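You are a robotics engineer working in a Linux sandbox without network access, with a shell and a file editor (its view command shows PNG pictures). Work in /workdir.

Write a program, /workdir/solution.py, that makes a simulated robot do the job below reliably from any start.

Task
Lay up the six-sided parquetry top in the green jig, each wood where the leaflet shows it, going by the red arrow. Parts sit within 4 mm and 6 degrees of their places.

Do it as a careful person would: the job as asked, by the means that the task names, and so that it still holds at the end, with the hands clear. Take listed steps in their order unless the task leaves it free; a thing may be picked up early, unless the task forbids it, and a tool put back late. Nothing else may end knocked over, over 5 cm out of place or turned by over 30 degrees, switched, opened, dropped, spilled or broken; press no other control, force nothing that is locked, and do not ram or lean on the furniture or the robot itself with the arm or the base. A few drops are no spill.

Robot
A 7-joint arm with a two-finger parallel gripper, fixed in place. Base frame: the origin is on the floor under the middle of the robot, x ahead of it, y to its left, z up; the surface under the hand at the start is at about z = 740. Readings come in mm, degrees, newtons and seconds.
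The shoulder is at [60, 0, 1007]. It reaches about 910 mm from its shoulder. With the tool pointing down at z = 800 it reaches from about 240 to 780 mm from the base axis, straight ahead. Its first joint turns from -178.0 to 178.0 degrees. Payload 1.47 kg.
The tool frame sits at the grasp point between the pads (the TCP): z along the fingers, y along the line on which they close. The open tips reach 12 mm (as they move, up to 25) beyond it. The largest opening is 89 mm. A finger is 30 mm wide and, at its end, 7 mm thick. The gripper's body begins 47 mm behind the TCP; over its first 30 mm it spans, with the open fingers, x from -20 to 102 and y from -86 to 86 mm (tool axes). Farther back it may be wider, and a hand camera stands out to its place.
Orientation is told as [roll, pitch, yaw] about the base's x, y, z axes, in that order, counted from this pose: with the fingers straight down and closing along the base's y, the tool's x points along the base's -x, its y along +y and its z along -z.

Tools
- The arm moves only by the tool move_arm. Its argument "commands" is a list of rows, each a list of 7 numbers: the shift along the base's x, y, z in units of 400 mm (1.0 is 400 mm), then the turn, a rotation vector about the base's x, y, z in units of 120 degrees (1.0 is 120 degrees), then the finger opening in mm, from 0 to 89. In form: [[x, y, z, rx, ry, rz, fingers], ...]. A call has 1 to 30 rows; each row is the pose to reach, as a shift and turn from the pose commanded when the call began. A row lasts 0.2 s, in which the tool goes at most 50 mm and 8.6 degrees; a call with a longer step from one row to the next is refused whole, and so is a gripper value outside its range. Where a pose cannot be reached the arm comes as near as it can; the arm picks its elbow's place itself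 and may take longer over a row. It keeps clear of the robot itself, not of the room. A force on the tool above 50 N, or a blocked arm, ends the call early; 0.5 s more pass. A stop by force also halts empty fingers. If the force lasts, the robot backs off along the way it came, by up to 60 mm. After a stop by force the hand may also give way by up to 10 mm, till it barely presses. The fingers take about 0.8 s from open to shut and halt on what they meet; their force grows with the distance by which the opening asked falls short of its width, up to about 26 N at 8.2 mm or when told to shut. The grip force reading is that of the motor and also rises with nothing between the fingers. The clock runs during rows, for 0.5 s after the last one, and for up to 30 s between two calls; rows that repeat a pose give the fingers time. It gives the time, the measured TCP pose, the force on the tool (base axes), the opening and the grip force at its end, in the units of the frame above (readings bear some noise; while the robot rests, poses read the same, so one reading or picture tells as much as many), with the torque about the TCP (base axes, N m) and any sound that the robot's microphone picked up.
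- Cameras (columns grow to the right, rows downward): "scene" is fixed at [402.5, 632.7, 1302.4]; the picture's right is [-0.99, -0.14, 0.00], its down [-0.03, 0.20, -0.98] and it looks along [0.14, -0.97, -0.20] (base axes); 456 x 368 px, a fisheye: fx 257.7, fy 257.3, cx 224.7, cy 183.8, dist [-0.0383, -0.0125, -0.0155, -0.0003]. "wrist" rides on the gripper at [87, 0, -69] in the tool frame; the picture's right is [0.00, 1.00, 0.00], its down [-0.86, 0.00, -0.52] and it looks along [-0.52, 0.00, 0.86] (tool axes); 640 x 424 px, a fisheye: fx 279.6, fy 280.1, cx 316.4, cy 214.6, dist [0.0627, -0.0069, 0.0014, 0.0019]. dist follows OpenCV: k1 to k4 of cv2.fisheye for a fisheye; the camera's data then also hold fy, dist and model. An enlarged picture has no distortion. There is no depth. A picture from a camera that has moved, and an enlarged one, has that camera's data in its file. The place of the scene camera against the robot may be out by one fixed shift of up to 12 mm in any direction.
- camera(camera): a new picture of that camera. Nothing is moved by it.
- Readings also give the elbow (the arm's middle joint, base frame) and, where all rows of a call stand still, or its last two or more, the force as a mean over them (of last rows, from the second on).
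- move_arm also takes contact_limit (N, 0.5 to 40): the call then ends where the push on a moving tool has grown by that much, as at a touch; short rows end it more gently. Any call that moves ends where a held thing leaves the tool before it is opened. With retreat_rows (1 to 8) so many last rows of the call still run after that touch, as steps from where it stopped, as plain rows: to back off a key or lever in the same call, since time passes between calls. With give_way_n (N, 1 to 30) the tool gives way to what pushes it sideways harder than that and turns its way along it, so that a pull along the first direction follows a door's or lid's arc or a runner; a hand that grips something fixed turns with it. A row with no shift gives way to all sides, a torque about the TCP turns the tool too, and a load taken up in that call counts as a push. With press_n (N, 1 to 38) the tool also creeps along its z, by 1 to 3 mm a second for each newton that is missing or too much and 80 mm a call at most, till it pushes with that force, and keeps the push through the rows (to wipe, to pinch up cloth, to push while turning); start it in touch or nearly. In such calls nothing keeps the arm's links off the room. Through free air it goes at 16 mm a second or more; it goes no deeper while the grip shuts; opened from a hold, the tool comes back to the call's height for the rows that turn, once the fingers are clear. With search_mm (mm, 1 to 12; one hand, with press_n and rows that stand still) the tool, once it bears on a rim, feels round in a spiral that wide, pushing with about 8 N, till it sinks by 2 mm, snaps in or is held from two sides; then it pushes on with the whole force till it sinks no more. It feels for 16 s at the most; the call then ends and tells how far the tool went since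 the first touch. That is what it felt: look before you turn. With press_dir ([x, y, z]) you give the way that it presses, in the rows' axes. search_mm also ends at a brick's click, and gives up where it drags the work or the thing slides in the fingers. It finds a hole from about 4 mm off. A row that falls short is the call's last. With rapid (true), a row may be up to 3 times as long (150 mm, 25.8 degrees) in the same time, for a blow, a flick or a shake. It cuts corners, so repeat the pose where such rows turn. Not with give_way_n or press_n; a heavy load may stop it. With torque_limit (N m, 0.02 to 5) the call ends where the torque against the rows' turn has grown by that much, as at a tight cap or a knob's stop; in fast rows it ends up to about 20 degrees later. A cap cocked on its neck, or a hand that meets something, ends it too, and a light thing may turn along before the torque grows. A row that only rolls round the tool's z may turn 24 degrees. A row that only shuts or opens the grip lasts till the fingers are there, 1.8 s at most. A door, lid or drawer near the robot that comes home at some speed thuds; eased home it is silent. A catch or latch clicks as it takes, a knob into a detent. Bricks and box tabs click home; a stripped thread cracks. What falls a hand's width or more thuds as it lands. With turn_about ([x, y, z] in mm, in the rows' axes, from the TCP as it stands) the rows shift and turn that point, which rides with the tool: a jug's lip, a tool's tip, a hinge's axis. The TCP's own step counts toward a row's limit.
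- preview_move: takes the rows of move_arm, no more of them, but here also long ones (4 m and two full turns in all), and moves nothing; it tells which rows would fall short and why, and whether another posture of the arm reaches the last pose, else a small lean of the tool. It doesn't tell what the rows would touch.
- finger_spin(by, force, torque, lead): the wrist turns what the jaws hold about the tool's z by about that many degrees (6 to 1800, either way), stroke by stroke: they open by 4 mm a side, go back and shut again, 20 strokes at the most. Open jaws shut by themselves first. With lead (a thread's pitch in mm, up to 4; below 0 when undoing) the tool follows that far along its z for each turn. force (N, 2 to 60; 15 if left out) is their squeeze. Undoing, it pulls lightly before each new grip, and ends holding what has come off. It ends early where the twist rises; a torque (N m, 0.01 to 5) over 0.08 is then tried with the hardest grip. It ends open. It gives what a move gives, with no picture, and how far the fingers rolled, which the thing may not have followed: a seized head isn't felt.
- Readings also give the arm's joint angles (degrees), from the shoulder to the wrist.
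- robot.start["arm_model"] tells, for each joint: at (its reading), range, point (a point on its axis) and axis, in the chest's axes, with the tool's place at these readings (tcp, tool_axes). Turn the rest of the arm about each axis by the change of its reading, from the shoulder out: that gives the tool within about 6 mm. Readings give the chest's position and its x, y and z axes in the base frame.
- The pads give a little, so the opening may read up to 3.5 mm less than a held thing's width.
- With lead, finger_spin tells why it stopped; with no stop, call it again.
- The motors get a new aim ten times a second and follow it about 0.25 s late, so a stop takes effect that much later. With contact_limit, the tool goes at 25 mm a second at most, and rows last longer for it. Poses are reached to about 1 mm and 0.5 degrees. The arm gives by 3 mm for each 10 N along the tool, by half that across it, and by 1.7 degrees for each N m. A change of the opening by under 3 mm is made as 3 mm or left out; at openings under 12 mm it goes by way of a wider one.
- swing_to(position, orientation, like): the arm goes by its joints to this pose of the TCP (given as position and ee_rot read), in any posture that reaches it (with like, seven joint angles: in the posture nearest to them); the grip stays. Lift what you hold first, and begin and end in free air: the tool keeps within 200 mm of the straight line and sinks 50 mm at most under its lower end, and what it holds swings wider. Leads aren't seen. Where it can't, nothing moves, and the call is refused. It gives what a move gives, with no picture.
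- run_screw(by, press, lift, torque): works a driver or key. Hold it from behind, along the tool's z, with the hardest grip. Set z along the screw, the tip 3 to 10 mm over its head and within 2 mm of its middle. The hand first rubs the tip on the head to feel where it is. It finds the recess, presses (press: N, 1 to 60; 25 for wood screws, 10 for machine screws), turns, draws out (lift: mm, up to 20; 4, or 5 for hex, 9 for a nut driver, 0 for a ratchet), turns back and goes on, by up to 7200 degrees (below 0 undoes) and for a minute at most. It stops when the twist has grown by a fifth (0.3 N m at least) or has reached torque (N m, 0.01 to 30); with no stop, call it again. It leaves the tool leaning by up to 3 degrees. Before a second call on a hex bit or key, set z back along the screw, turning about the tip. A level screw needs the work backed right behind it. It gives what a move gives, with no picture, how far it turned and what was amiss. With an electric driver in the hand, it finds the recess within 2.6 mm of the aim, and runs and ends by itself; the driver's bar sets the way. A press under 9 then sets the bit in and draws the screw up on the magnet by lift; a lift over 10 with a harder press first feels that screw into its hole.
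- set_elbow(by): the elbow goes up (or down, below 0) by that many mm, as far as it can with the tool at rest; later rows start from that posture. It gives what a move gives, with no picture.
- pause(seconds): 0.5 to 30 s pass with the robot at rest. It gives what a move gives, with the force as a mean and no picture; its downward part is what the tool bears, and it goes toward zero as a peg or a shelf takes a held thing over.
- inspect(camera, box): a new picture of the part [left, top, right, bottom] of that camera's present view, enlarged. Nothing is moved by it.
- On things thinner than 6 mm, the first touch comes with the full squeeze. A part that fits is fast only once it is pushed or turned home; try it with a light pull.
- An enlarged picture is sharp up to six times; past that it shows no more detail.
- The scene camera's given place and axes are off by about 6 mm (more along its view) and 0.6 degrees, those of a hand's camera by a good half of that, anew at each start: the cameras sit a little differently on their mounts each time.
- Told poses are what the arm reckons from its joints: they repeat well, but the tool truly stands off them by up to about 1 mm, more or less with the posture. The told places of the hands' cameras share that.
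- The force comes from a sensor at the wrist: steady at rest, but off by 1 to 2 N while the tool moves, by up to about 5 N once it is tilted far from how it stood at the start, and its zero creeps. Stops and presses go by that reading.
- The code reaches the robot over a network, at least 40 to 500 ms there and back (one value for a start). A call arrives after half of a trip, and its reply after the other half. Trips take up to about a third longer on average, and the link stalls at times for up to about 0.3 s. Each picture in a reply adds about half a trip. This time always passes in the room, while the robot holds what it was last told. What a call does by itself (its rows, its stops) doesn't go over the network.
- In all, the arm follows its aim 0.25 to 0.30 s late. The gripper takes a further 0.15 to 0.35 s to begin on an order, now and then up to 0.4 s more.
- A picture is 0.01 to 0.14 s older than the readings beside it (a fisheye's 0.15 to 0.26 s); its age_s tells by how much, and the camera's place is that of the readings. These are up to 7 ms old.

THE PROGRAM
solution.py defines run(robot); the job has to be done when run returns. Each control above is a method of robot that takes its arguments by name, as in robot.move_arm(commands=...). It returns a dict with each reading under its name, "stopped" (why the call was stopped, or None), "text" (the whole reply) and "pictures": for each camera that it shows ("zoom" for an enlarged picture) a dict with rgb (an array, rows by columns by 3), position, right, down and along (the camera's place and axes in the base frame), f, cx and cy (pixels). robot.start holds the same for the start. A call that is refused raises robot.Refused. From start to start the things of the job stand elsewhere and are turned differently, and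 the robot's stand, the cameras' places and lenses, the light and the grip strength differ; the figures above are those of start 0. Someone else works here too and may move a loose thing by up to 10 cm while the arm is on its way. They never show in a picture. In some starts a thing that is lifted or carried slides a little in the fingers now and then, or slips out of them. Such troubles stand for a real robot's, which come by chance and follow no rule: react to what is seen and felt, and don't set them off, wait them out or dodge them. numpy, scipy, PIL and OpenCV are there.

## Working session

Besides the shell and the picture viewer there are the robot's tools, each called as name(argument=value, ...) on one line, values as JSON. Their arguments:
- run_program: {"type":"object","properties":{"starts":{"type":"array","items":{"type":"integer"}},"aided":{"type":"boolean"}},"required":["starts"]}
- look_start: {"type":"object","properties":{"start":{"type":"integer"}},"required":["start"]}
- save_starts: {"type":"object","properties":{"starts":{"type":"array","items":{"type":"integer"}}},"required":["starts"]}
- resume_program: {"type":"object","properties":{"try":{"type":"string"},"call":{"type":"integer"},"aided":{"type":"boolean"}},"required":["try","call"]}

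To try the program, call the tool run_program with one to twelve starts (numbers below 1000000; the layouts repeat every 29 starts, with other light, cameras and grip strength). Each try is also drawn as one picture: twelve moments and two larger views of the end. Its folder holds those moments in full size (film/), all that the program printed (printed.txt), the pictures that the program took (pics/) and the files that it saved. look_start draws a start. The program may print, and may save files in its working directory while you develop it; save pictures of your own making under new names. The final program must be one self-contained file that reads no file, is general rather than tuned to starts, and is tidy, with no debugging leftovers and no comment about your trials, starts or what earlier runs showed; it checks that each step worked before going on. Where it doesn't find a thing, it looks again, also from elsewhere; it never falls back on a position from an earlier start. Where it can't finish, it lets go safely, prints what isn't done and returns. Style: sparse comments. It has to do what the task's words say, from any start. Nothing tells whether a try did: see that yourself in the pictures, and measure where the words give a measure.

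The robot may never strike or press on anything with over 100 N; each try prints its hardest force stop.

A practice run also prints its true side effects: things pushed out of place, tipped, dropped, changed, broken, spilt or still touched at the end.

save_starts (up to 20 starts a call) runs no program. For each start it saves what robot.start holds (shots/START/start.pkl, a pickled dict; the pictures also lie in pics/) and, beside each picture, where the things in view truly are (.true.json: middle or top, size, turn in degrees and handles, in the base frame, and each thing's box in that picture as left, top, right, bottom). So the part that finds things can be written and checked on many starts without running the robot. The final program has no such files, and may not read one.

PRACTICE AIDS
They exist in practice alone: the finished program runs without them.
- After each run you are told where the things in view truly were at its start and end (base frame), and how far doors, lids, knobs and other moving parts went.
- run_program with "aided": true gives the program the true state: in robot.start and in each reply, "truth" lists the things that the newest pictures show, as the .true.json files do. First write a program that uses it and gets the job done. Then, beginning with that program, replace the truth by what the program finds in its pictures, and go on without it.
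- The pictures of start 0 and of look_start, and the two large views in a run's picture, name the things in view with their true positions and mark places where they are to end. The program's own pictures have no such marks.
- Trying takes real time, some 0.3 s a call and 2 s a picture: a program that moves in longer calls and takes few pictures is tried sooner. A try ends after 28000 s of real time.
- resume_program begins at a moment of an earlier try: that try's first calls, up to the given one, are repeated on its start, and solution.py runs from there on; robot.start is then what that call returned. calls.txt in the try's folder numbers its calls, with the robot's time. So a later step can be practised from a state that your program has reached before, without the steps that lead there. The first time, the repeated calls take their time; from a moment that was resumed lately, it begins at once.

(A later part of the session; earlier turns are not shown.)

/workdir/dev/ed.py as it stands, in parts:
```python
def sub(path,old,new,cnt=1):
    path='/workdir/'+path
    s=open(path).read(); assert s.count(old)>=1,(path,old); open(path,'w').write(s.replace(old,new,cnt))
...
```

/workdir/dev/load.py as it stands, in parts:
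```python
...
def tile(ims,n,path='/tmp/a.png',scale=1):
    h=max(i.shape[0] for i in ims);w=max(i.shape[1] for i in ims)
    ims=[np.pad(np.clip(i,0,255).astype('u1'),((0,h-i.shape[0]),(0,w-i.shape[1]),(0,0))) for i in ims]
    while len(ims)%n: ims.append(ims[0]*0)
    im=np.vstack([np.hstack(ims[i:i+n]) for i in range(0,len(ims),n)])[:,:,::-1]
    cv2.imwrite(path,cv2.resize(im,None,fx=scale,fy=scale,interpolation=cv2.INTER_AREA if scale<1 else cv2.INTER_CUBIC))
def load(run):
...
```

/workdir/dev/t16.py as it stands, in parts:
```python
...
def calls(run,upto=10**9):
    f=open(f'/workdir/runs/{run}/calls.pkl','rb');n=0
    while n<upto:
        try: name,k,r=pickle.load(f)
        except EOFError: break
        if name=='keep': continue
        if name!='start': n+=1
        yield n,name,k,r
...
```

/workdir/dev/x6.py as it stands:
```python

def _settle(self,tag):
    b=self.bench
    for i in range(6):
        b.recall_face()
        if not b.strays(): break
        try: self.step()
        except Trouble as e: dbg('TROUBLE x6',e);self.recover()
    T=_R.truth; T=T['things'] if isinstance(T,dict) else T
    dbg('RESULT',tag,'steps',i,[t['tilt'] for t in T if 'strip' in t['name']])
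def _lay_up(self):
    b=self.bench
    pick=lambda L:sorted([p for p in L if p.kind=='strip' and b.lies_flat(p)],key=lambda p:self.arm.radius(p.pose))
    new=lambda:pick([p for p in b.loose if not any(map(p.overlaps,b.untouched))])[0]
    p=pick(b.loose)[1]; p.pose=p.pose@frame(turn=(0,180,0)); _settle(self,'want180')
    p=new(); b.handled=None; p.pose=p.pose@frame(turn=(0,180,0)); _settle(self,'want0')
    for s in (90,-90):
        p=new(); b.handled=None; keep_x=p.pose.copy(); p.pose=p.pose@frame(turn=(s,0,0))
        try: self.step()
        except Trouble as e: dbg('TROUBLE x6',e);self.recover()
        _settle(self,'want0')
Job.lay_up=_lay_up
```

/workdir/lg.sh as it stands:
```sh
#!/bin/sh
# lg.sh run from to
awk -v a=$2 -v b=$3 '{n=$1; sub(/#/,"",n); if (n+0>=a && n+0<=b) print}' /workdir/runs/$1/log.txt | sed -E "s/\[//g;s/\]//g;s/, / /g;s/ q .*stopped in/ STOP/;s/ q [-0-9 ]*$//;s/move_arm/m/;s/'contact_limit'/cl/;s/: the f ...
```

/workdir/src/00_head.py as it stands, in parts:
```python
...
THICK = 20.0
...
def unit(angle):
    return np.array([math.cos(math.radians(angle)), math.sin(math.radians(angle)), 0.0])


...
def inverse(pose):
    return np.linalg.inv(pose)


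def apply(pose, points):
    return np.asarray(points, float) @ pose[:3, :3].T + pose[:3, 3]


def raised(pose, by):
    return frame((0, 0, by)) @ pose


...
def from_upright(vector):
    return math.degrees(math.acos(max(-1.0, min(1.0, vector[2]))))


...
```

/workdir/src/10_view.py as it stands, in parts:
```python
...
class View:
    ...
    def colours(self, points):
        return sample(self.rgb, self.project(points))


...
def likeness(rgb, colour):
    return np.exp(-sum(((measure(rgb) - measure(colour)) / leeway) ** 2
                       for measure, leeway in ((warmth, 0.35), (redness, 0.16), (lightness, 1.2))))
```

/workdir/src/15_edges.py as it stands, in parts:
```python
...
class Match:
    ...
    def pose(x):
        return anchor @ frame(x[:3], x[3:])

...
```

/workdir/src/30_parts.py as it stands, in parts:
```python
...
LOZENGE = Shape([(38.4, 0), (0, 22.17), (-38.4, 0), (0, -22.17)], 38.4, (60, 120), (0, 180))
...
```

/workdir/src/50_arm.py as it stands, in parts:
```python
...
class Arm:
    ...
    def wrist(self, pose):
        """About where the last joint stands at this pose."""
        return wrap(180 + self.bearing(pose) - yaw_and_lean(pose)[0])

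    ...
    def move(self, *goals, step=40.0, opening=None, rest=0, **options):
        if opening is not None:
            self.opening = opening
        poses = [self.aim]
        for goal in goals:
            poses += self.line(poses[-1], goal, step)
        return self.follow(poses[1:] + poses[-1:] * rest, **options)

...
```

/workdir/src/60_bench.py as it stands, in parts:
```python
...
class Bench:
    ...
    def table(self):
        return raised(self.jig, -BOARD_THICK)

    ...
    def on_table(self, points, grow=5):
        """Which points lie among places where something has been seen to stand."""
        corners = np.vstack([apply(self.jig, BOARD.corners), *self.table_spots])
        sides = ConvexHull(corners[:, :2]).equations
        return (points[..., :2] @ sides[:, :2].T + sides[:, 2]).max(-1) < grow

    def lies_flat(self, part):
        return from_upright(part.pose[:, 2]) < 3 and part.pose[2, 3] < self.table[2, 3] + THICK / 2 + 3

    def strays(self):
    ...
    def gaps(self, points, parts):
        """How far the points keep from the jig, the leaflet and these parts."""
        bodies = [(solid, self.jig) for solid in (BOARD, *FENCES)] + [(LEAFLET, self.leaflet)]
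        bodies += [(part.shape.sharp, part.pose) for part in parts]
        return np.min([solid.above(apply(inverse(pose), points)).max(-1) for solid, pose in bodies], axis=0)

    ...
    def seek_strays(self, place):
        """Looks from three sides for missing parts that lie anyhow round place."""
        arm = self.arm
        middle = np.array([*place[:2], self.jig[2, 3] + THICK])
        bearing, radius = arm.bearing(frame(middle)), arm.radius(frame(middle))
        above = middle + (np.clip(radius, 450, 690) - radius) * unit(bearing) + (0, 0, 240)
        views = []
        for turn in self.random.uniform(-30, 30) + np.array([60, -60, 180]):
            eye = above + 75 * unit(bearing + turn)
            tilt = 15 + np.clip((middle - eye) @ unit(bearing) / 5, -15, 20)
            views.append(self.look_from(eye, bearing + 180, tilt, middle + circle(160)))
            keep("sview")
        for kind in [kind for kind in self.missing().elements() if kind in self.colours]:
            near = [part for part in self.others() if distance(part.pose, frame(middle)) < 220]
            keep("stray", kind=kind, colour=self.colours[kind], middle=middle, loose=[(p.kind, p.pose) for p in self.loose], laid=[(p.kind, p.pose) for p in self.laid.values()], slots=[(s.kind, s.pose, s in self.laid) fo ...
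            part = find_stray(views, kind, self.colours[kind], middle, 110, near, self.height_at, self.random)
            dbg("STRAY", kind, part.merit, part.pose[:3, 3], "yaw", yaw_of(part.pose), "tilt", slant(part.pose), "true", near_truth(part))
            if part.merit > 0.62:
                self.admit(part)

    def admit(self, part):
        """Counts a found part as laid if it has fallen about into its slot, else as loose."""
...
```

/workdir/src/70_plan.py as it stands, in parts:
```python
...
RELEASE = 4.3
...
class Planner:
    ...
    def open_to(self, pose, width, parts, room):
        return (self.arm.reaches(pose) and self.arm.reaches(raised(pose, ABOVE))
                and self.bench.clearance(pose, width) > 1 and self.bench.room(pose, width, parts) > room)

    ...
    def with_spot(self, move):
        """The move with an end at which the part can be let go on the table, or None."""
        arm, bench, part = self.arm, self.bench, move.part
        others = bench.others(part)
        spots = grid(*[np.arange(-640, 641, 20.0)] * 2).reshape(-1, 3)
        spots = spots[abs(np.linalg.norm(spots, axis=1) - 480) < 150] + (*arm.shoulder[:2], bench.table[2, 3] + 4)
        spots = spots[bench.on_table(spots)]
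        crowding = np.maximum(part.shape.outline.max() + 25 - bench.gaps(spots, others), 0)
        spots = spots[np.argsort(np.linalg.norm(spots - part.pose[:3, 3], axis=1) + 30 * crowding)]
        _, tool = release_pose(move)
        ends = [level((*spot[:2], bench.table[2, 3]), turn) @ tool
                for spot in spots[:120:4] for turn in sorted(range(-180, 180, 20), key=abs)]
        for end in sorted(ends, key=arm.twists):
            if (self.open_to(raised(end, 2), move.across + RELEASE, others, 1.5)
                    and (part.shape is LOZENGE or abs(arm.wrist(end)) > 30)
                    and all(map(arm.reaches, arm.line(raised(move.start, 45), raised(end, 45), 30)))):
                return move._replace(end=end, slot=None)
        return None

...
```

```bash
cd /workdir && grep -E "^#" runs/020_start63/log.txt | cut -c1-210 | tail -22; echo; grep -E "^#" runs/020_start77/log.txt | cut -c1-210 | tail -22; echo;  grep -E "^#" runs/020_start64/log.txt | cut -c1-210 | sed -n 4,20p; cat dev/load.py | head -60
```

```text
#79 LAID
#80 MOVE strip shift 73 [212.07, 638.14, 750.2, -13.58, 179.49, 0.0] r 656 lean 0.0 open 35.5
#100 STRAY strip 0.77 [220.99, 591.94, 749.61] yaw 9.13 tilt 89.73 true ([222.0, 592.0, 751.0], 9.0, 90)
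#101 MOVE strip shift 71 [220.99, 591.94, 750.95, 9.78, -122.52, -122.52] r 614 lean 0.0 open 34.0
#114 RESULT want180 steps 4 [0, 0, 180, 0, 0, 0]
#120 MOVE strip shift 79 [221.09, 593.21, 750.2, 179.41, 14.51, 0.0] r 615 lean 0.0 open 35.5
#125 TROUBLE x6 a part slipped out of the fingers
#132 STRAY strip 0.76 [218.21, 655.16, 751.13] yaw 6.7 tilt 89.66 true ([219.0, 655.0, 751.0], 6.0, 90)
#136 sight 501 1.0
#136 LAID
#137 MOVE strip shift 72 [218.21, 655.16, 750.95, 89.89, 5.26, 5.26] r 674 lean 0.0 open 34.0
#149 RESULT want0 steps 2 [0, 0, 0, 0, 0, 0]
#149 WOUND
#154 MOVE strip shift 65 [97.14, 379.27, 750.2, 47.75, 95.38, 95.38] r 381 lean 0.0 open 34.0
#174 STRAY strip 0.61 [74.93, 394.47, 750.87] yaw 126.58 tilt 88.89 true ([75.0, 394.0, 751.0], 127.0, 90)
#184 survey {'strip': 5, 'maple': 4, 'cherry': 4, 'walnut': 4} [484, 404, 856, 559]
#190 STRAY strip 0.25 [461.14, 403.48, 772.21] yaw -14.06 tilt 74.86 true ([344.0, 502.0, 750.0], 120.0, 0)
#204 survey {'strip': 5, 'maple': 4, 'cherry': 4, 'walnut': 4} [856, 558, 403, 484]
#210 STRAY strip 0.52 [75.0, 394.76, 750.61] yaw -52.99 tilt 86.58 true ([75.0, 394.0, 751.0], 127.0, 90)
#216 STRAY strip 0.56 [74.85, 393.79, 750.28] yaw 127.09 tilt 86.99 true ([75.0, 394.0, 751.0], 127.0, 90)
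#216 RESULT want0 steps 0 [0, 0, 90, 0, 0, 0]
#217 END real 317.42 cpu 81.29

#21 calibrated [-1.79, -1.54, -2.65] [575.05, 100.28, 748.9] 0.02 0.99
#24 leaflet [261.09, 0.49, -9.0] -0.15 0.89 m3m3m3m3c1c1c1c1w5w5w5w5
#36 survey {'strip': 6, 'maple': 4, 'cherry': 4, 'walnut': 4} [706, 715, 687, 605]
#37 MOVE strip shift 74 [674.06, 303.66, 749.9, 131.2, 123.23, -0.0] r 685 lean 0.0 open 35.5
#50 MOVE strip shift 71 [453.33, 381.37, 749.9, 131.17, 123.27, 0.0] r 548 lean 0.0 open 35.5
#70 STRAY strip 0.79 [455.4, 263.76, 756.38] yaw -69.27 tilt 89.95 true ([456.0, 263.0, 756.0], -69.0, 88)
#70 WOUND
#75 MOVE strip shift 57 [455.4, 263.76, 756.38, 53.29, 85.95, 80.19] r 475 lean 0.05 open 34.0
#79 TROUBLE x6 a part slipped out of the fingers
#87 STRAY strip 0.84 [469.25, 266.26, 755.16] yaw -87.47 tilt 5.02 true ([469.0, 266.0, 755.0], -87.0, 5)
#91 sight 501 1.0
#91 LAID
#92 MOVE strip shift 58 [469.25, 266.26, 755.16, 122.17, 127.63, -5.95] r 488 lean 0.55 open 35.5
#105 MOVE strip shift 71 [462.13, 368.23, 749.9, 179.55, 12.67, 0.0] r 545 lean 0.0 open 35.5
#123 STRAY strip 0.76 [439.16, 386.26, 751.27] yaw -173.17 tilt 89.82 true ([439.0, 386.0, 751.0], -173.0, 90)
#124 MOVE strip shift 69 [439.16, 386.26, 750.65, 89.88, 5.36, 5.36] r 541 lean 0.0 open 34.0
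#143 STRAY strip 0.85 [419.44, 258.78, 754.12] yaw 76.73 tilt 63.98 true ([419.0, 259.0, 754.0], -103.0, 118)
#143 RESULT want180 steps 5 [118, 0, 0, 0, 0, 0]
#144 END real 206.7 cpu 42.95

#36 MOVE strip shift 74 [698.15, 195.63, 749.8, -175.34, 40.71, -0.0] r 667 lean 0.0 open 35.5
#54 STRAY strip 0.78 [173.06, 444.16, 759.32] yaw -145.99 tilt 14.72 true ([174.0, 444.0, 760.0], -146.0, 13)
#55 MOVE strip shift 63 [173.06, 444.16, 759.32, -168.67, -50.34, 22.39] r 458 lean 6.55 open 35.5
#67 RESULT want180 steps 2 [0, 0, 0, 180, 0, 0]
#68 MOVE strip shift 73 [234.82, 619.24, 749.8, -149.51, 100.24, -0.0] r 643 lean 0.0 open 35.5
#86 STRAY strip 0.69 [204.33, 425.53, 749.56] yaw 151.6 tilt 89.59 true ([205.0, 426.0, 751.0], -29.0, 90)
#87 MOVE strip shift 67 [204.33, 425.53, 750.55, 87.99, -22.26, -22.26] r 449 lean 0.0 open 34.0
#100 MOVE strip shift 71 [94.1, 564.62, 749.8, 62.77, -168.7, -0.0] r 566 lean 0.0 open 35.5
#119 STRAY strip 0.8 [104.99, 534.69, 750.55] yaw -138.96 tilt 87.78 true ([106.0, 535.0, 751.0], -140.0, 90)
#120 MOVE strip shift 69 [104.99, 534.69, 750.55, 38.7, -103.43, -103.43] r 537 lean 0.0 open 34.0
#133 RESULT want0 steps 4 [0, 0, 0, 0, 0, 0]
#134 MOVE strip shift 69 [103.56, 535.35, 749.8, 38.85, -103.31, -103.31] r 537 lean 0.0 open 34.0
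#153 STRAY strip 0.82 [104.36, 533.47, 751.46] yaw 41.89 tilt 84.59 true ([106.0, 533.0, 751.0], -138.0, 90)
#154 MOVE strip shift 69 [104.36, 533.47, 750.55, -39.32, 102.92, -102.92] r 535 lean 0.0 open 34.0
#166 RESULT want0 steps 1 [0, 0, 0, 0, 0, 0]
#166 WOUND
#170 MOVE strip shift 69 [92.19, 535.95, 749.8, -81.63, 44.93, -44.93] r 537 lean 0.0 open 34.0
from scipy.optimize import least_squares
import glob,pickle,json,sys,time
for _f in sorted(glob.glob('/workdir/src/*.py')): exec(compile(open(_f).read(),_f,'exec'))
np.set_printoptions(suppress=True,precision=2,linewidth=170)
def tp(r):
    T=frame(r['position']);T[:3,:3]=Rotation.from_euler('xyz',r['ee_rot'],degrees=True).as_matrix()@np.diag([-1.,1,-1]);return T
def start_view(i):
    s=pickle.load(open(f'/workdir/shots/{i}/start.pkl','rb'))
    return View(s['pictures']['wrist'],tp(s),s['gripper_width'],inverse(tp(s))@camera_pose(s['pictures']['wrist']),np.eye(4))
def truth(i):
    T={}
    for c in ['scene','wrist']:
        for t in json.load(open(f'/workdir/shots/{i%29}/pics/000_{c}.true.json'))['things']: T[(t['name'],tuple(t['centre']))]=t
    return list(T.values())
def tile(ims,n,path='/tmp/a.png',scale=1):
    h=max(i.shape[0] for i in ims);w=max(i.shape[1] for i in ims)
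    ims=[np.pad(np.clip(i,0,255).astype('u1'),((0,h-i.shape[0]),(0,w-i.shape[1]),(0,0))) for i in ims]
    while len(ims)%n: ims.append(ims[0]*0)
    im=np.vstack([np.hstack(ims[i:i+n]) for i in range(0,len(ims),n)])[:,:,::-1]
    cv2.imwrite(path,cv2.resize(im,None,fx=scale,fy=scale,interpolation=cv2.INTER_AREA if scale<1 else cv2.INTER_CUBIC))
def load(run):
    out=[];f=open(f'/workdir/runs/{run}/calls.pkl','rb');n=0;views={};last=None;v=None
    while True:
        try: name,k,r=pickle.load(f)
        except EOFError: break
        if name=='keep': k['view']=v;out.append(k);continue
        if name!='start': n+=1
        if isinstance(r,str): continue
        if 'position' in r: last=r
        for c,p in r.get('pictures',{}).items():
            if c=='scene': continue
            if name!='start': p=dict(p,rgb=cv2.imdecode(p['rgb'],1))
            else: T0=inverse(tp(r))@camera_pose(p)
            v=Lazy(p,last,r.get('truth'));v.T0=T0;views[n]=v
    return out,views
class Lazy:
    def __init__(s,p,last,truth): s.p,s.last,s.truth=p,last,truth
    def __call__(s,mount=np.eye(4)): return View(s.p,tp(s.last),s.last['gripper_width'],s.T0,mount)
def dbg(*a): print(*[np.round(x,2).tolist() if isinstance(x,(np.ndarray,float,np.floating)) else x for x in a])
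def six(T): return np.r_[T[:3,3],turn_between(np.eye(4),T)]
def keep(*a,**k): pass
def draw(v,ms=(),k=1):
    im=np.ascontiguousarray(cv2.resize(v.rgb,None,fx=k,fy=k).clip(0,255).astype('u1'))
    for m,pose in ms:
        for a,b,w in zip(v.project(apply(pose,m.points)),m.found,m.weight):
            cv2.circle(im,tuple(int(round(((x+.5)*k-.5)*8)) for x in b),9,(255,0,0) if w>.15 else (255,0,255),-1,cv2.LINE_AA,3)
            cv2.circle(im,tuple(int(round(((x+.5)*k-.5)*8)) for x in a),6,(0,255,0),-1,cv2.LINE_AA,3)
    return im
```

```bash
cd /workdir && ./lg.sh 020_start77 124 138 200; echo; ./lg.sh 020_start77 55 64 200; echo;  ./lg.sh 020_start64 41 49 200; python3 - <<'EOF'
import glob,re,numpy as np
good=[];bad=[]
for f in sorted(glob.glob('/workdir/runs/0[12]*/log.txt')):
    if f[14:17]<'013': continue
    for l in open(f):
        m=re.search(r'STRAY (\w+) (\S+) \[(.*?)\] yaw (\S+) tilt (\S+) true \(\[(.*?)\]',l)
        if m:
            d=np.linalg.norm(np.array(eval(m[3]))-eval(m[6]))
            (good if d<5 else bad).append((float(m[2]),m[1][0],f[14:-8],round(d)))
print(len(good),sorted(good)[:14]);print(len(bad),sorted(bad)[::-1][:24])
EOF
```

```text
124 m 8  257.5 439.7 386.7 839.3 0.3 0.0 -173.3 F 0.3 -0.4 0.0 T 0.06 0.04 0.03 w 33.5 0.0
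#124 MOVE strip shift 69 439.16 386.26 750.65 89.88 5.36 5.36 r 541 lean 0.0 open 34.0
125 m 4  259.2 438.9 386.0 806.5 -0.2 0.0 -173.2 F 0.5 -0.6 0.1 T 0.08 0.08 0.01 w 33.5 0.1
126 m 6 {cl: 4} 261.3 439.4 386.2 778.7 -0.2 0.0 -173.2 F 0.5 -0.2 -0.2 T 0.01 0.08 0.01 w 33.5 0.0
127 m 2  263.2 439.4 386.2 779.0 -0.2 0.1 -173.2 F 0.5 0.0 -0.2 T -0.01 0.06 0.01 w 20.0 21.0
128 m 3  264.6 439.4 386.0 825.9 -0.2 0.0 -173.2 F -0.1 -0.6 -0.6 T 0.08 -0.01 0.01 w 20.0 21.5
129 m 14  268.4 396.3 261.9 817.7 55.0 -0.1 -93.2 F 0.4 -0.5 0.0 T 0.01 0.09 0.1 w 20.0 20.7
130 m 2  269.6 396.9 260.8 795.9 55.0 -0.2 -93.3 F 0.3 -0.4 0.0 T 0.01 0.1 0.09 w 20.0 20.7
131 m 7 {cl: 3} 272.0 397.7 261.3 774.5 55.0 -0.2 -93.3 F -0.5 -0.8 0.8 T -0.03 0.09 0.07 w 20.0 20.7 STOP row 7
132 m 2  273.5 397.4 261.3 774.3 55.3 0.4 -93.3 F -0.4 -0.6 0.2 T 0.03 0.03 0.13 w 24.0 0.1
133 m 4  275.2 377.1 262.3 779.0 55.3 0.4 -93.2 F 0.1 -0.3 0.5 T 0.01 0.08 0.08 w 24.0 0.1
134 m 3  276.8 377.5 262.6 838.7 55.2 0.4 -93.0 F 0.6 -0.2 0.4 T 0.0 0.12 0.07 w 24.0 0.1
135 m 12  280.1 397.5 241.9 912.9 -0.2 19.9 -144.1 F 0.2 -0.6 0.1 T 0.06 0.08 0.04 w 88.3 0.1
136 camera  
137 set_elbow 0 {'by': 300} 282.9 398.1 241.1 913.1 -0.2 19.9 -144.1 F 0.5 -0.5 0.2 T 0.04 0.13 0.05 w 88.3 0.0
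138 m 4  284.6 358.1 289.7 929.9 0.1 5.2 -144.1 F 0.3 -0.5 0.1 T 0.07 0.05 0.02 w 88.3 0.1

55 m 9  115.3 415.0 253.2 818.7 55.0 0.0 -73.4 F -0.1 0.0 0.1 T -0.05 0.11 0.05 w 20.0 20.8
56 m 2  116.9 415.8 252.5 797.7 55.1 0.0 -74.0 F 0.3 -0.4 0.3 T -0.02 0.18 0.09 w 20.0 20.8
57 m 7 {cl: 3} 119.1 416.1 252.4 780.1 55.0 -0.1 -73.6 F -0.1 -0.5 0.7 T -0.06 0.07 0.06 w 20.0 20.8 STOP row 7
58 m 2  120.8 416.1 252.6 780.1 55.0 -0.1 -73.5 F -0.2 -0.2 0.2 T -0.01 0.07 0.07 w 25.9 0.0
59 m 4  122.4 396.8 247.4 783.7 55.0 -0.1 -73.5 F 0.1 -0.3 0.1 T -0.01 0.08 0.09 w 25.9 0.2
60 m 3  124.2 396.7 247.0 843.9 55.0 -0.1 -73.5 F -0.2 -1.0 -0.3 T 0.05 0.01 0.15 w 25.9 0.1
61 set_elbow 0 {'by': 300} 125.4 396.8 247.0 843.9 55.0 -0.1 -73.5 F -0.2 -0.4 0.1 T 0.0 0.06 0.09 w 25.9 0.1
62 m 14  129.4 417.4 242.2 913.6 -0.1 20.1 -145.8 F 0.0 -0.2 -0.2 T 0.03 0.02 0.0 w 88.8 0.0
63 camera  
64 set_elbow 0 {'by': 300} 132.8 417.2 242.1 913.5 -0.1 20.1 -145.7 F 0.0 -0.5 0.1 T 0.06 0.03 0.04 w 88.8 0.1

41 m 21  73.9 146.2 481.0 818.6 55.0 0.1 -146.0 F 0.2 -2.1 1.2 T 0.31 0.25 0.07 w 21.6 28.3
42 m 2  74.9 146.0 481.5 798.0 55.0 0.1 -146.0 F 0.3 -1.9 1.3 T 0.3 0.26 0.05 w 21.6 28.1
43 m 7 {cl: 3} 76.1 145.9 481.5 791.1 55.1 0.0 -145.9 F -0.1 -2.4 2.7 T 0.24 0.27 0.11 w 21.6 27.5 STOP row 4
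44 m 2  77.5 145.9 481.5 791.1 55.0 0.0 -145.9 F 0.1 -2.2 1.6 T 0.32 0.24 0.08 w 25.6 0.0
45 m 4  78.9 134.7 497.0 794.7 55.1 0.0 -145.9 F 0.0 -2.1 1.7 T 0.31 0.23 0.08 w 25.6 0.1
46 m 3  80.1 135.1 497.3 855.3 55.0 0.0 -145.9 F 0.1 -2.1 1.4 T 0.29 0.23 0.07 w 25.6 0.0
47 m 12  83.1 156.6 433.0 911.5 -0.1 20.1 -102.1 F -0.3 0.3 0.1 T -0.06 -0.07 -0.03 w 88.8 0.1
48 camera  
49 m 3  85.0 84.6 429.7 923.6 0.0 9.3 -102.1 F -0.2 0.1 0.0 T -0.01 -0.04 -0.01 w 88.8 0.2
185 [(0.5, 's', '014_start79', 1), (0.51, 's', '013_start73', 0), (0.52, 's', '020_start63', 1), (0.56, 's', '020_start63', 1), (0.61, 's', '020_start63', 0), (0.61, 'w', '013_start60', 1), (0.62, 's', '013_start73', 1), (0.62, 's', '014_start86', 1), (0.65, 's', '013_start58', 3), (0.66, 's', '013_start58', 2), (0.66, 's', '016_start87', 1), (0.69, 's', '013_start66', 1), (0.69, 's', '013_start73', 1), (0.69, 's', '013_start73', 1)]
61 [(0.86, 'w', '013_start70', 196), (0.82, 'w', '014_start85', 105), (0.82, 'w', '013_start66', 326), (0.81, 'w', '016_start110', 136), (0.81, 'w', '016_start104', 271), (0.77, 'w', '016_start97', 130), (0.77, 'w', '013_start59', 255), (0.77, 's', '013_start58', 6), (0.74, 's', '013_start66', 8), (0.73, 'w', '016_start110', 77), (0.68, 's', '013_start73', 20), (0.68, 's', '013_start66', 6), (0.65, 's', '013_start59', 5), (0.62, 's', '013_start73', 22), (0.61, 's', '013_start73', 20), (0.6, 's', '013_start73', 21), (0.56, 's', '013_start66', 127), (0.54, 's', '013_start59', 23), (0.54, 'm', '014_start84', 233), (0.53, 's', '013_start73', 18), (0.53, 's', '013_start70', 9), (0.52, 's', '013_start73', 17), (0.52, 's', '013_start66', 19), (0.51, 's', '013_start73', 263)]
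```

```bash
cd /workdir && cat > dev/st1.py <<'EOF'
exec(open('/workdir/dev/load.py').read())
K,V=load(sys.argv[1]); M=[k for k in K if k['tag']=='cal'][-1]['M']
ims=[]
for n in map(int,sys.argv[2:]):
    S=[k for k in K if k['tag']=='sview' and k['n']<=n][-3:]
    ims+=[cv2.resize(k['view'](M).rgb,None,fx=500/max(k['view'].p['rgb'].shape),fy=500/max(k['view'].p['rgb'].shape)) for k in S]
tile(ims,3)
EOF
python3 dev/st1.py 020_start63 174 210; grep -E "STRAY \w+ 0\.[45]" runs/01[3-7]*/log.txt | cut -c6-190
```

```text
013_start59/log.txt:#73 STRAY strip 0.54 [535.92, -184.35, 773.58] yaw 124.07 tilt 77.2 true ([538.0, -183.0, 751.0], 125.0, 90)
013_start66/log.txt:#111 STRAY strip 0.52 [596.58, 53.55, 770.27] yaw 104.24 tilt 87.02 true ([597.0, 52.0, 751.0], 104.0, 90)
013_start66/log.txt:#127 STRAY strip 0.56 [427.81, 438.89, 763.97] yaw -15.13 tilt 18.75 true ([339.0, 528.0, 750.0], -31.0, 0)
013_start66/log.txt:#145 STRAY cherry 0.41 [813.32, 161.36, 761.89] yaw 32.28 tilt 6.09 true ([821.0, 170.0, 750.0], 33.0, 0)
013_start70/log.txt:#57 STRAY strip 0.53 [657.38, -97.42, 759.0] yaw -109.44 tilt 14.2 true ([657.0, -98.0, 750.0], -110.0, 0)
013_start73/log.txt:#343 STRAY maple 0.42 [378.13, 233.22, 779.73] yaw -81.83 tilt 88.94 true ([368.0, 366.0, 750.0], -150.0, 0)
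013_start73/log.txt:#364 STRAY strip 0.51 [379.96, -95.45, 763.53] yaw 120.7 tilt 20.83 true ([592.0, -250.0, 750.0], -94.0, 0)
013_start73/log.txt:#382 STRAY strip 0.43 [380.43, 214.08, 775.71] yaw -82.24 tilt 88.84 true ([379.0, 219.0, 751.0], 98.0, 90)
013_start73/log.txt:#382 STRAY maple 0.49 [374.12, 5.89, 773.5] yaw 62.38 tilt 76.64 true ([631.0, 246.0, 750.0], 163.0, 0)
013_start73/log.txt:#388 STRAY maple 0.41 [373.52, -85.79, 776.1] yaw -52.5 tilt 83.07 true ([322.0, -400.0, 750.0], 148.0, 0)
013_start73/log.txt:#515 STRAY strip 0.43 [572.67, -489.14, 767.75] yaw 91.07 tilt 1.35 true ([573.0, -490.0, 750.0], -89.0, 180)
013_start73/log.txt:#521 STRAY strip 0.53 [570.27, -490.22, 767.42] yaw -89.69 tilt 61.27 true ([573.0, -490.0, 750.0], -89.0, 180)
013_start73/log.txt:#529 STRAY strip 0.5 [572.68, -489.19, 767.59] yaw 90.91 tilt 4.88 true ([573.0, -490.0, 750.0], -89.0, 180)
013_start73/log.txt:#563 STRAY strip 0.51 [445.79, 223.14, 750.9] yaw -102.86 tilt 89.81 true ([446.0, 223.0, 751.0], 77.0, 90)
013_start73/log.txt:#668 STRAY strip 0.52 [551.76, -3.69, 775.88] yaw 120.24 tilt 2.45 true ([552.0, -5.0, 759.0], -60.0, 180)
014_start79/log.txt:#58 STRAY strip 0.5 [552.47, 260.81, 752.05] yaw -104.91 tilt 86.26 true ([552.0, 261.0, 751.0], 75.0, 90)
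014_start79/log.txt:#74 STRAY strip 0.41 [379.45, -193.32, 763.67] yaw 121.63 tilt 20.7 true ([654.0, -141.0, 750.0], -63.0, 0)
014_start84/log.txt:#73 STRAY strip 0.48 [750.07, 81.5, 765.39] yaw 83.37 tilt 2.99 true ([755.0, 78.0, 750.0], 85.0, 0)
014_start84/log.txt:#89 STRAY maple 0.54 [355.43, 430.29, 774.38] yaw 32.33 tilt 81.59 true ([467.0, 633.0, 750.0], -27.0, 0)
014_start84/log.txt:#393 STRAY maple 0.44 [528.76, 307.33, 775.19] yaw -140.7 tilt 81.05 true ([470.0, 344.0, 759.0], -45.0, 0)
014_start84/log.txt:#401 STRAY maple 0.47 [414.38, 397.11, 777.9] yaw 132.13 tilt 9.74 true ([415.0, 399.0, 759.0], -45.0, 0)
```

View /tmp/a.png

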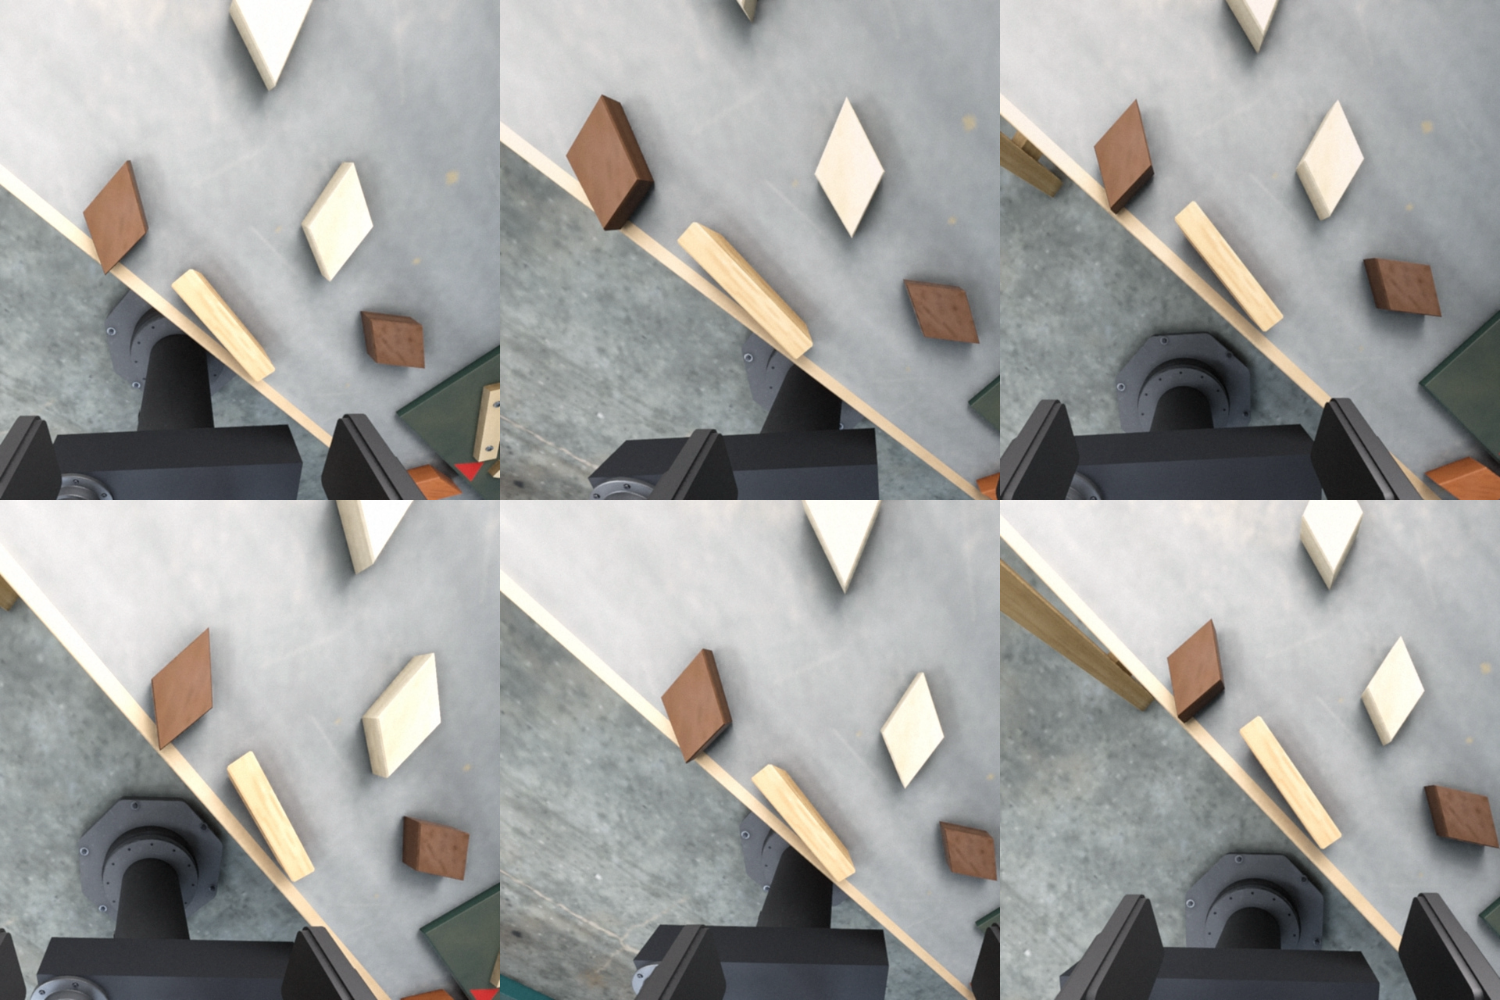

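```bash
cd /workdir && nproc && cat > dev/st2.py <<'EOF'
exec(open('/workdir/dev/load.py').read())
import re
from multiprocessing import Pool
def one(run):
    K,V=load(run); M=[k for k in K if k['tag']=='cal'][-1]['M']; out=[]
    L=[re.search(r'#(\d+) STRAY (\w+) (\S+) \[(.*?)\] yaw (\S+) tilt (\S+) true (?:\(\[(.*?)\])?',l) for l in open(f'/workdir/runs/{run}/log.txt') if 'STRAY' in l]
    for k,m in zip([k for k in K if k['tag']=='stray'],L):
        p=np.array(eval(m[4])); 
        if not m[7] or np.linalg.norm(p-eval(m[7]))>5: continue
        vs=[q['view'](M) for q in K if q['tag']=='sview' and q['n']<=k['n']][-3:]
        pts=p+np.linspace(-1,1,15)[:,None]*unit(float(m[5]))*(35 if m[2]=='strip' else 12)
        C=[np.median(v.colours(pts),0) for v in vs]
        w=np.mean([likeness(c,k['colour']) for c in C])
        out.append((round(float(w),2),float(m[3]),run,k['n'],m[2],k['colour'].round().tolist(),[c.round().tolist() for c in C]))
    return out
R=[d.split('/')[-2] for d in sorted(glob.glob('/workdir/runs/*/calls.pkl')) if d.split('/')[-2]>='014']
A=sorted(sum(Pool(4).map(one,R),[]))
pickle.dump(A,open('/tmp/st2.pkl','wb'))
for a in A[:16]: print(*a)
print(len(A))
EOF
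python3 dev/st2.py | sed 's/\.0//g'
```

```text
2
0.25 0.56 020_start63 216 strip [114, 94, 67] [[254, 236, 199], [254, 243, 202], [247, 227, 190]]
0.3 0.5 014_start79 58 strip [148, 133, 95] [[240, 239, 200], [248, 254, 225], [251, 252, 216]]
0.34 0.52 020_start63 210 strip [114, 94, 67] [[255, 236, 187], [254, 238, 201], [254, 227, 180]]
0.35 0.61 020_start63 174 strip [185, 149, 107] [[254, 244, 202], [254, 233, 197], [248, 217, 174]]
0.5 0.62 014_start86 57 strip [164, 133, 92] [[228, 205, 160], [223, 195, 148], [230, 209, 168]]
0.51 0.71 014_start79 92 strip [119, 113, 87] [[252, 252, 214], [245, 251, 220], [254, 255, 220]]
0.51 0.84 020_start77 87 strip [156, 126, 86] [[209, 184, 144], [217, 192, 152], [212, 187, 145]]
0.57 0.66 016_start87 112 strip [119, 95, 66] [[205, 178, 134], [207, 179, 138], [213, 184, 140]]
0.65 0.75 020_start63 77 maple [189, 174, 149] [[255, 255, 252], [247, 236, 230], [248, 238, 231]]
0.65 0.76 020_start63 132 strip [161, 130, 91] [[237, 202, 152], [245, 211, 162], [243, 212, 167]]
0.68 0.76 020_start77 123 strip [133, 109, 76] [[215, 189, 143], [232, 202, 151], [210, 182, 137]]
0.68 0.79 020_start77 70 strip [156, 126, 86] [[221, 189, 136], [206, 176, 127], [226, 200, 156]]
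0.69 0.78 020_start64 182 strip [151, 124, 84] [[211, 185, 136], [232, 205, 152], [250, 216, 156]]
0.7 0.84 016_start100 69 strip [167, 133, 87] [[230, 200, 143], [238, 202, 140], [247, 210, 146]]
0.71 0.82 020_start64 153 strip [152, 125, 84] [[233, 203, 148], [230, 203, 149], [236, 207, 151]]
0.72 0.69 020_start64 86 strip [133, 107, 71] [[226, 196, 141], [210, 179, 127], [209, 176, 123]]
113
```

```bash
cd /workdir && python3 - <<'EOF'
import glob,re,numpy as np
bad=[];n=0
for f in sorted(glob.glob('/workdir/runs/0[12]*/log.txt')):
    if f[14:17]<'012': continue
    for l in open(f):
        m=re.search(r'STRAY (\w+) (\S+) \[(.*?)\] yaw (\S+) tilt (\S+) true \(\[(.*?)\]',l)
        if m:
            p=np.array(eval(m[3])); d=np.linalg.norm(p-eval(m[6]))
            if d>5:
                n+=1
                if p[2]<753: bad.append((float(m[2]),m[1][0],f[14:-8],round(d),p.round().tolist()))
print(n,*sorted(bad)[::-1],sep='\n')
EOF
```

```text
151
(0.86, 'w', '013_start70', 196, [434.0, 235.0, 750.0])
(0.82, 'w', '014_start85', 105, [366.0, -69.0, 750.0])
(0.82, 'w', '013_start66', 326, [488.0, 113.0, 750.0])
(0.81, 'w', '016_start104', 271, [598.0, -179.0, 751.0])
(0.77, 'w', '016_start97', 130, [369.0, -278.0, 750.0])
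(0.77, 'w', '013_start59', 255, [443.0, -108.0, 749.0])
(0.77, 's', '013_start58', 6, [656.0, -293.0, 750.0])
(0.25, 's', '013_start73', 355, [257.0, -135.0, 752.0])
```

```bash
cd /workdir && python3 - <<'EOF'
exec(open('/workdir/dev/ed.py').read())
sub('src/60_bench.py','''    def lies_flat(self, part):
        return from_upright(part.pose[:, 2]) < 3 and part.pose[2, 3] < self.table[2, 3] + THICK / 2 + 3
''','''    def lies_low(self, part):
        return part.pose[2, 3] < self.table[2, 3] + THICK / 2 + 3

    def lies_flat(self, part):
        return from_upright(part.pose[:, 2]) < 3 and self.lies_low(part)
''')
sub('src/60_bench.py','''            if part.merit > 0.62:
                self.admit(part)''','''            # Down on the bare table there is little else that could pass for a part.
            if part.merit > (0.42 if self.lies_low(part) else 0.62):
                self.admit(part)''')
sub('src/70_plan.py','''        """The move with an end at which the part can be let go on the table, or None."""
''','''        """The move with an end at which the part can be let go on the table, or None."""
        def roomy(end):
            rim = apply(end @ inverse(move.start) @ part.pose, part.shape.sharp.points[::3])
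            rim[:, 2] = bench.table[2, 3] + 4
            return bench.on_table(rim, 10).all() and bench.gaps(rim, others).min() > 12

''')
sub('src/70_plan.py','''        for end in sorted(ends, key=arm.twists):
            if (self.open_to(raised(end, 2), move.across + RELEASE, others, 1.5)
                    and (part.shape is LOZENGE or abs(arm.wrist(end)) > 30)
''','''        for anywhere, end in itertools.product((False, True), sorted(ends, key=arm.twists)):
            if ((part.shape is LOZENGE or abs(arm.wrist(end)) > 30) and (anywhere or roomy(end))
                    and self.open_to(raised(end, 2), move.across + RELEASE, others, 1.5)
''')
EOF
./build.sh dev/x6.py
```

```text
(no output)
```

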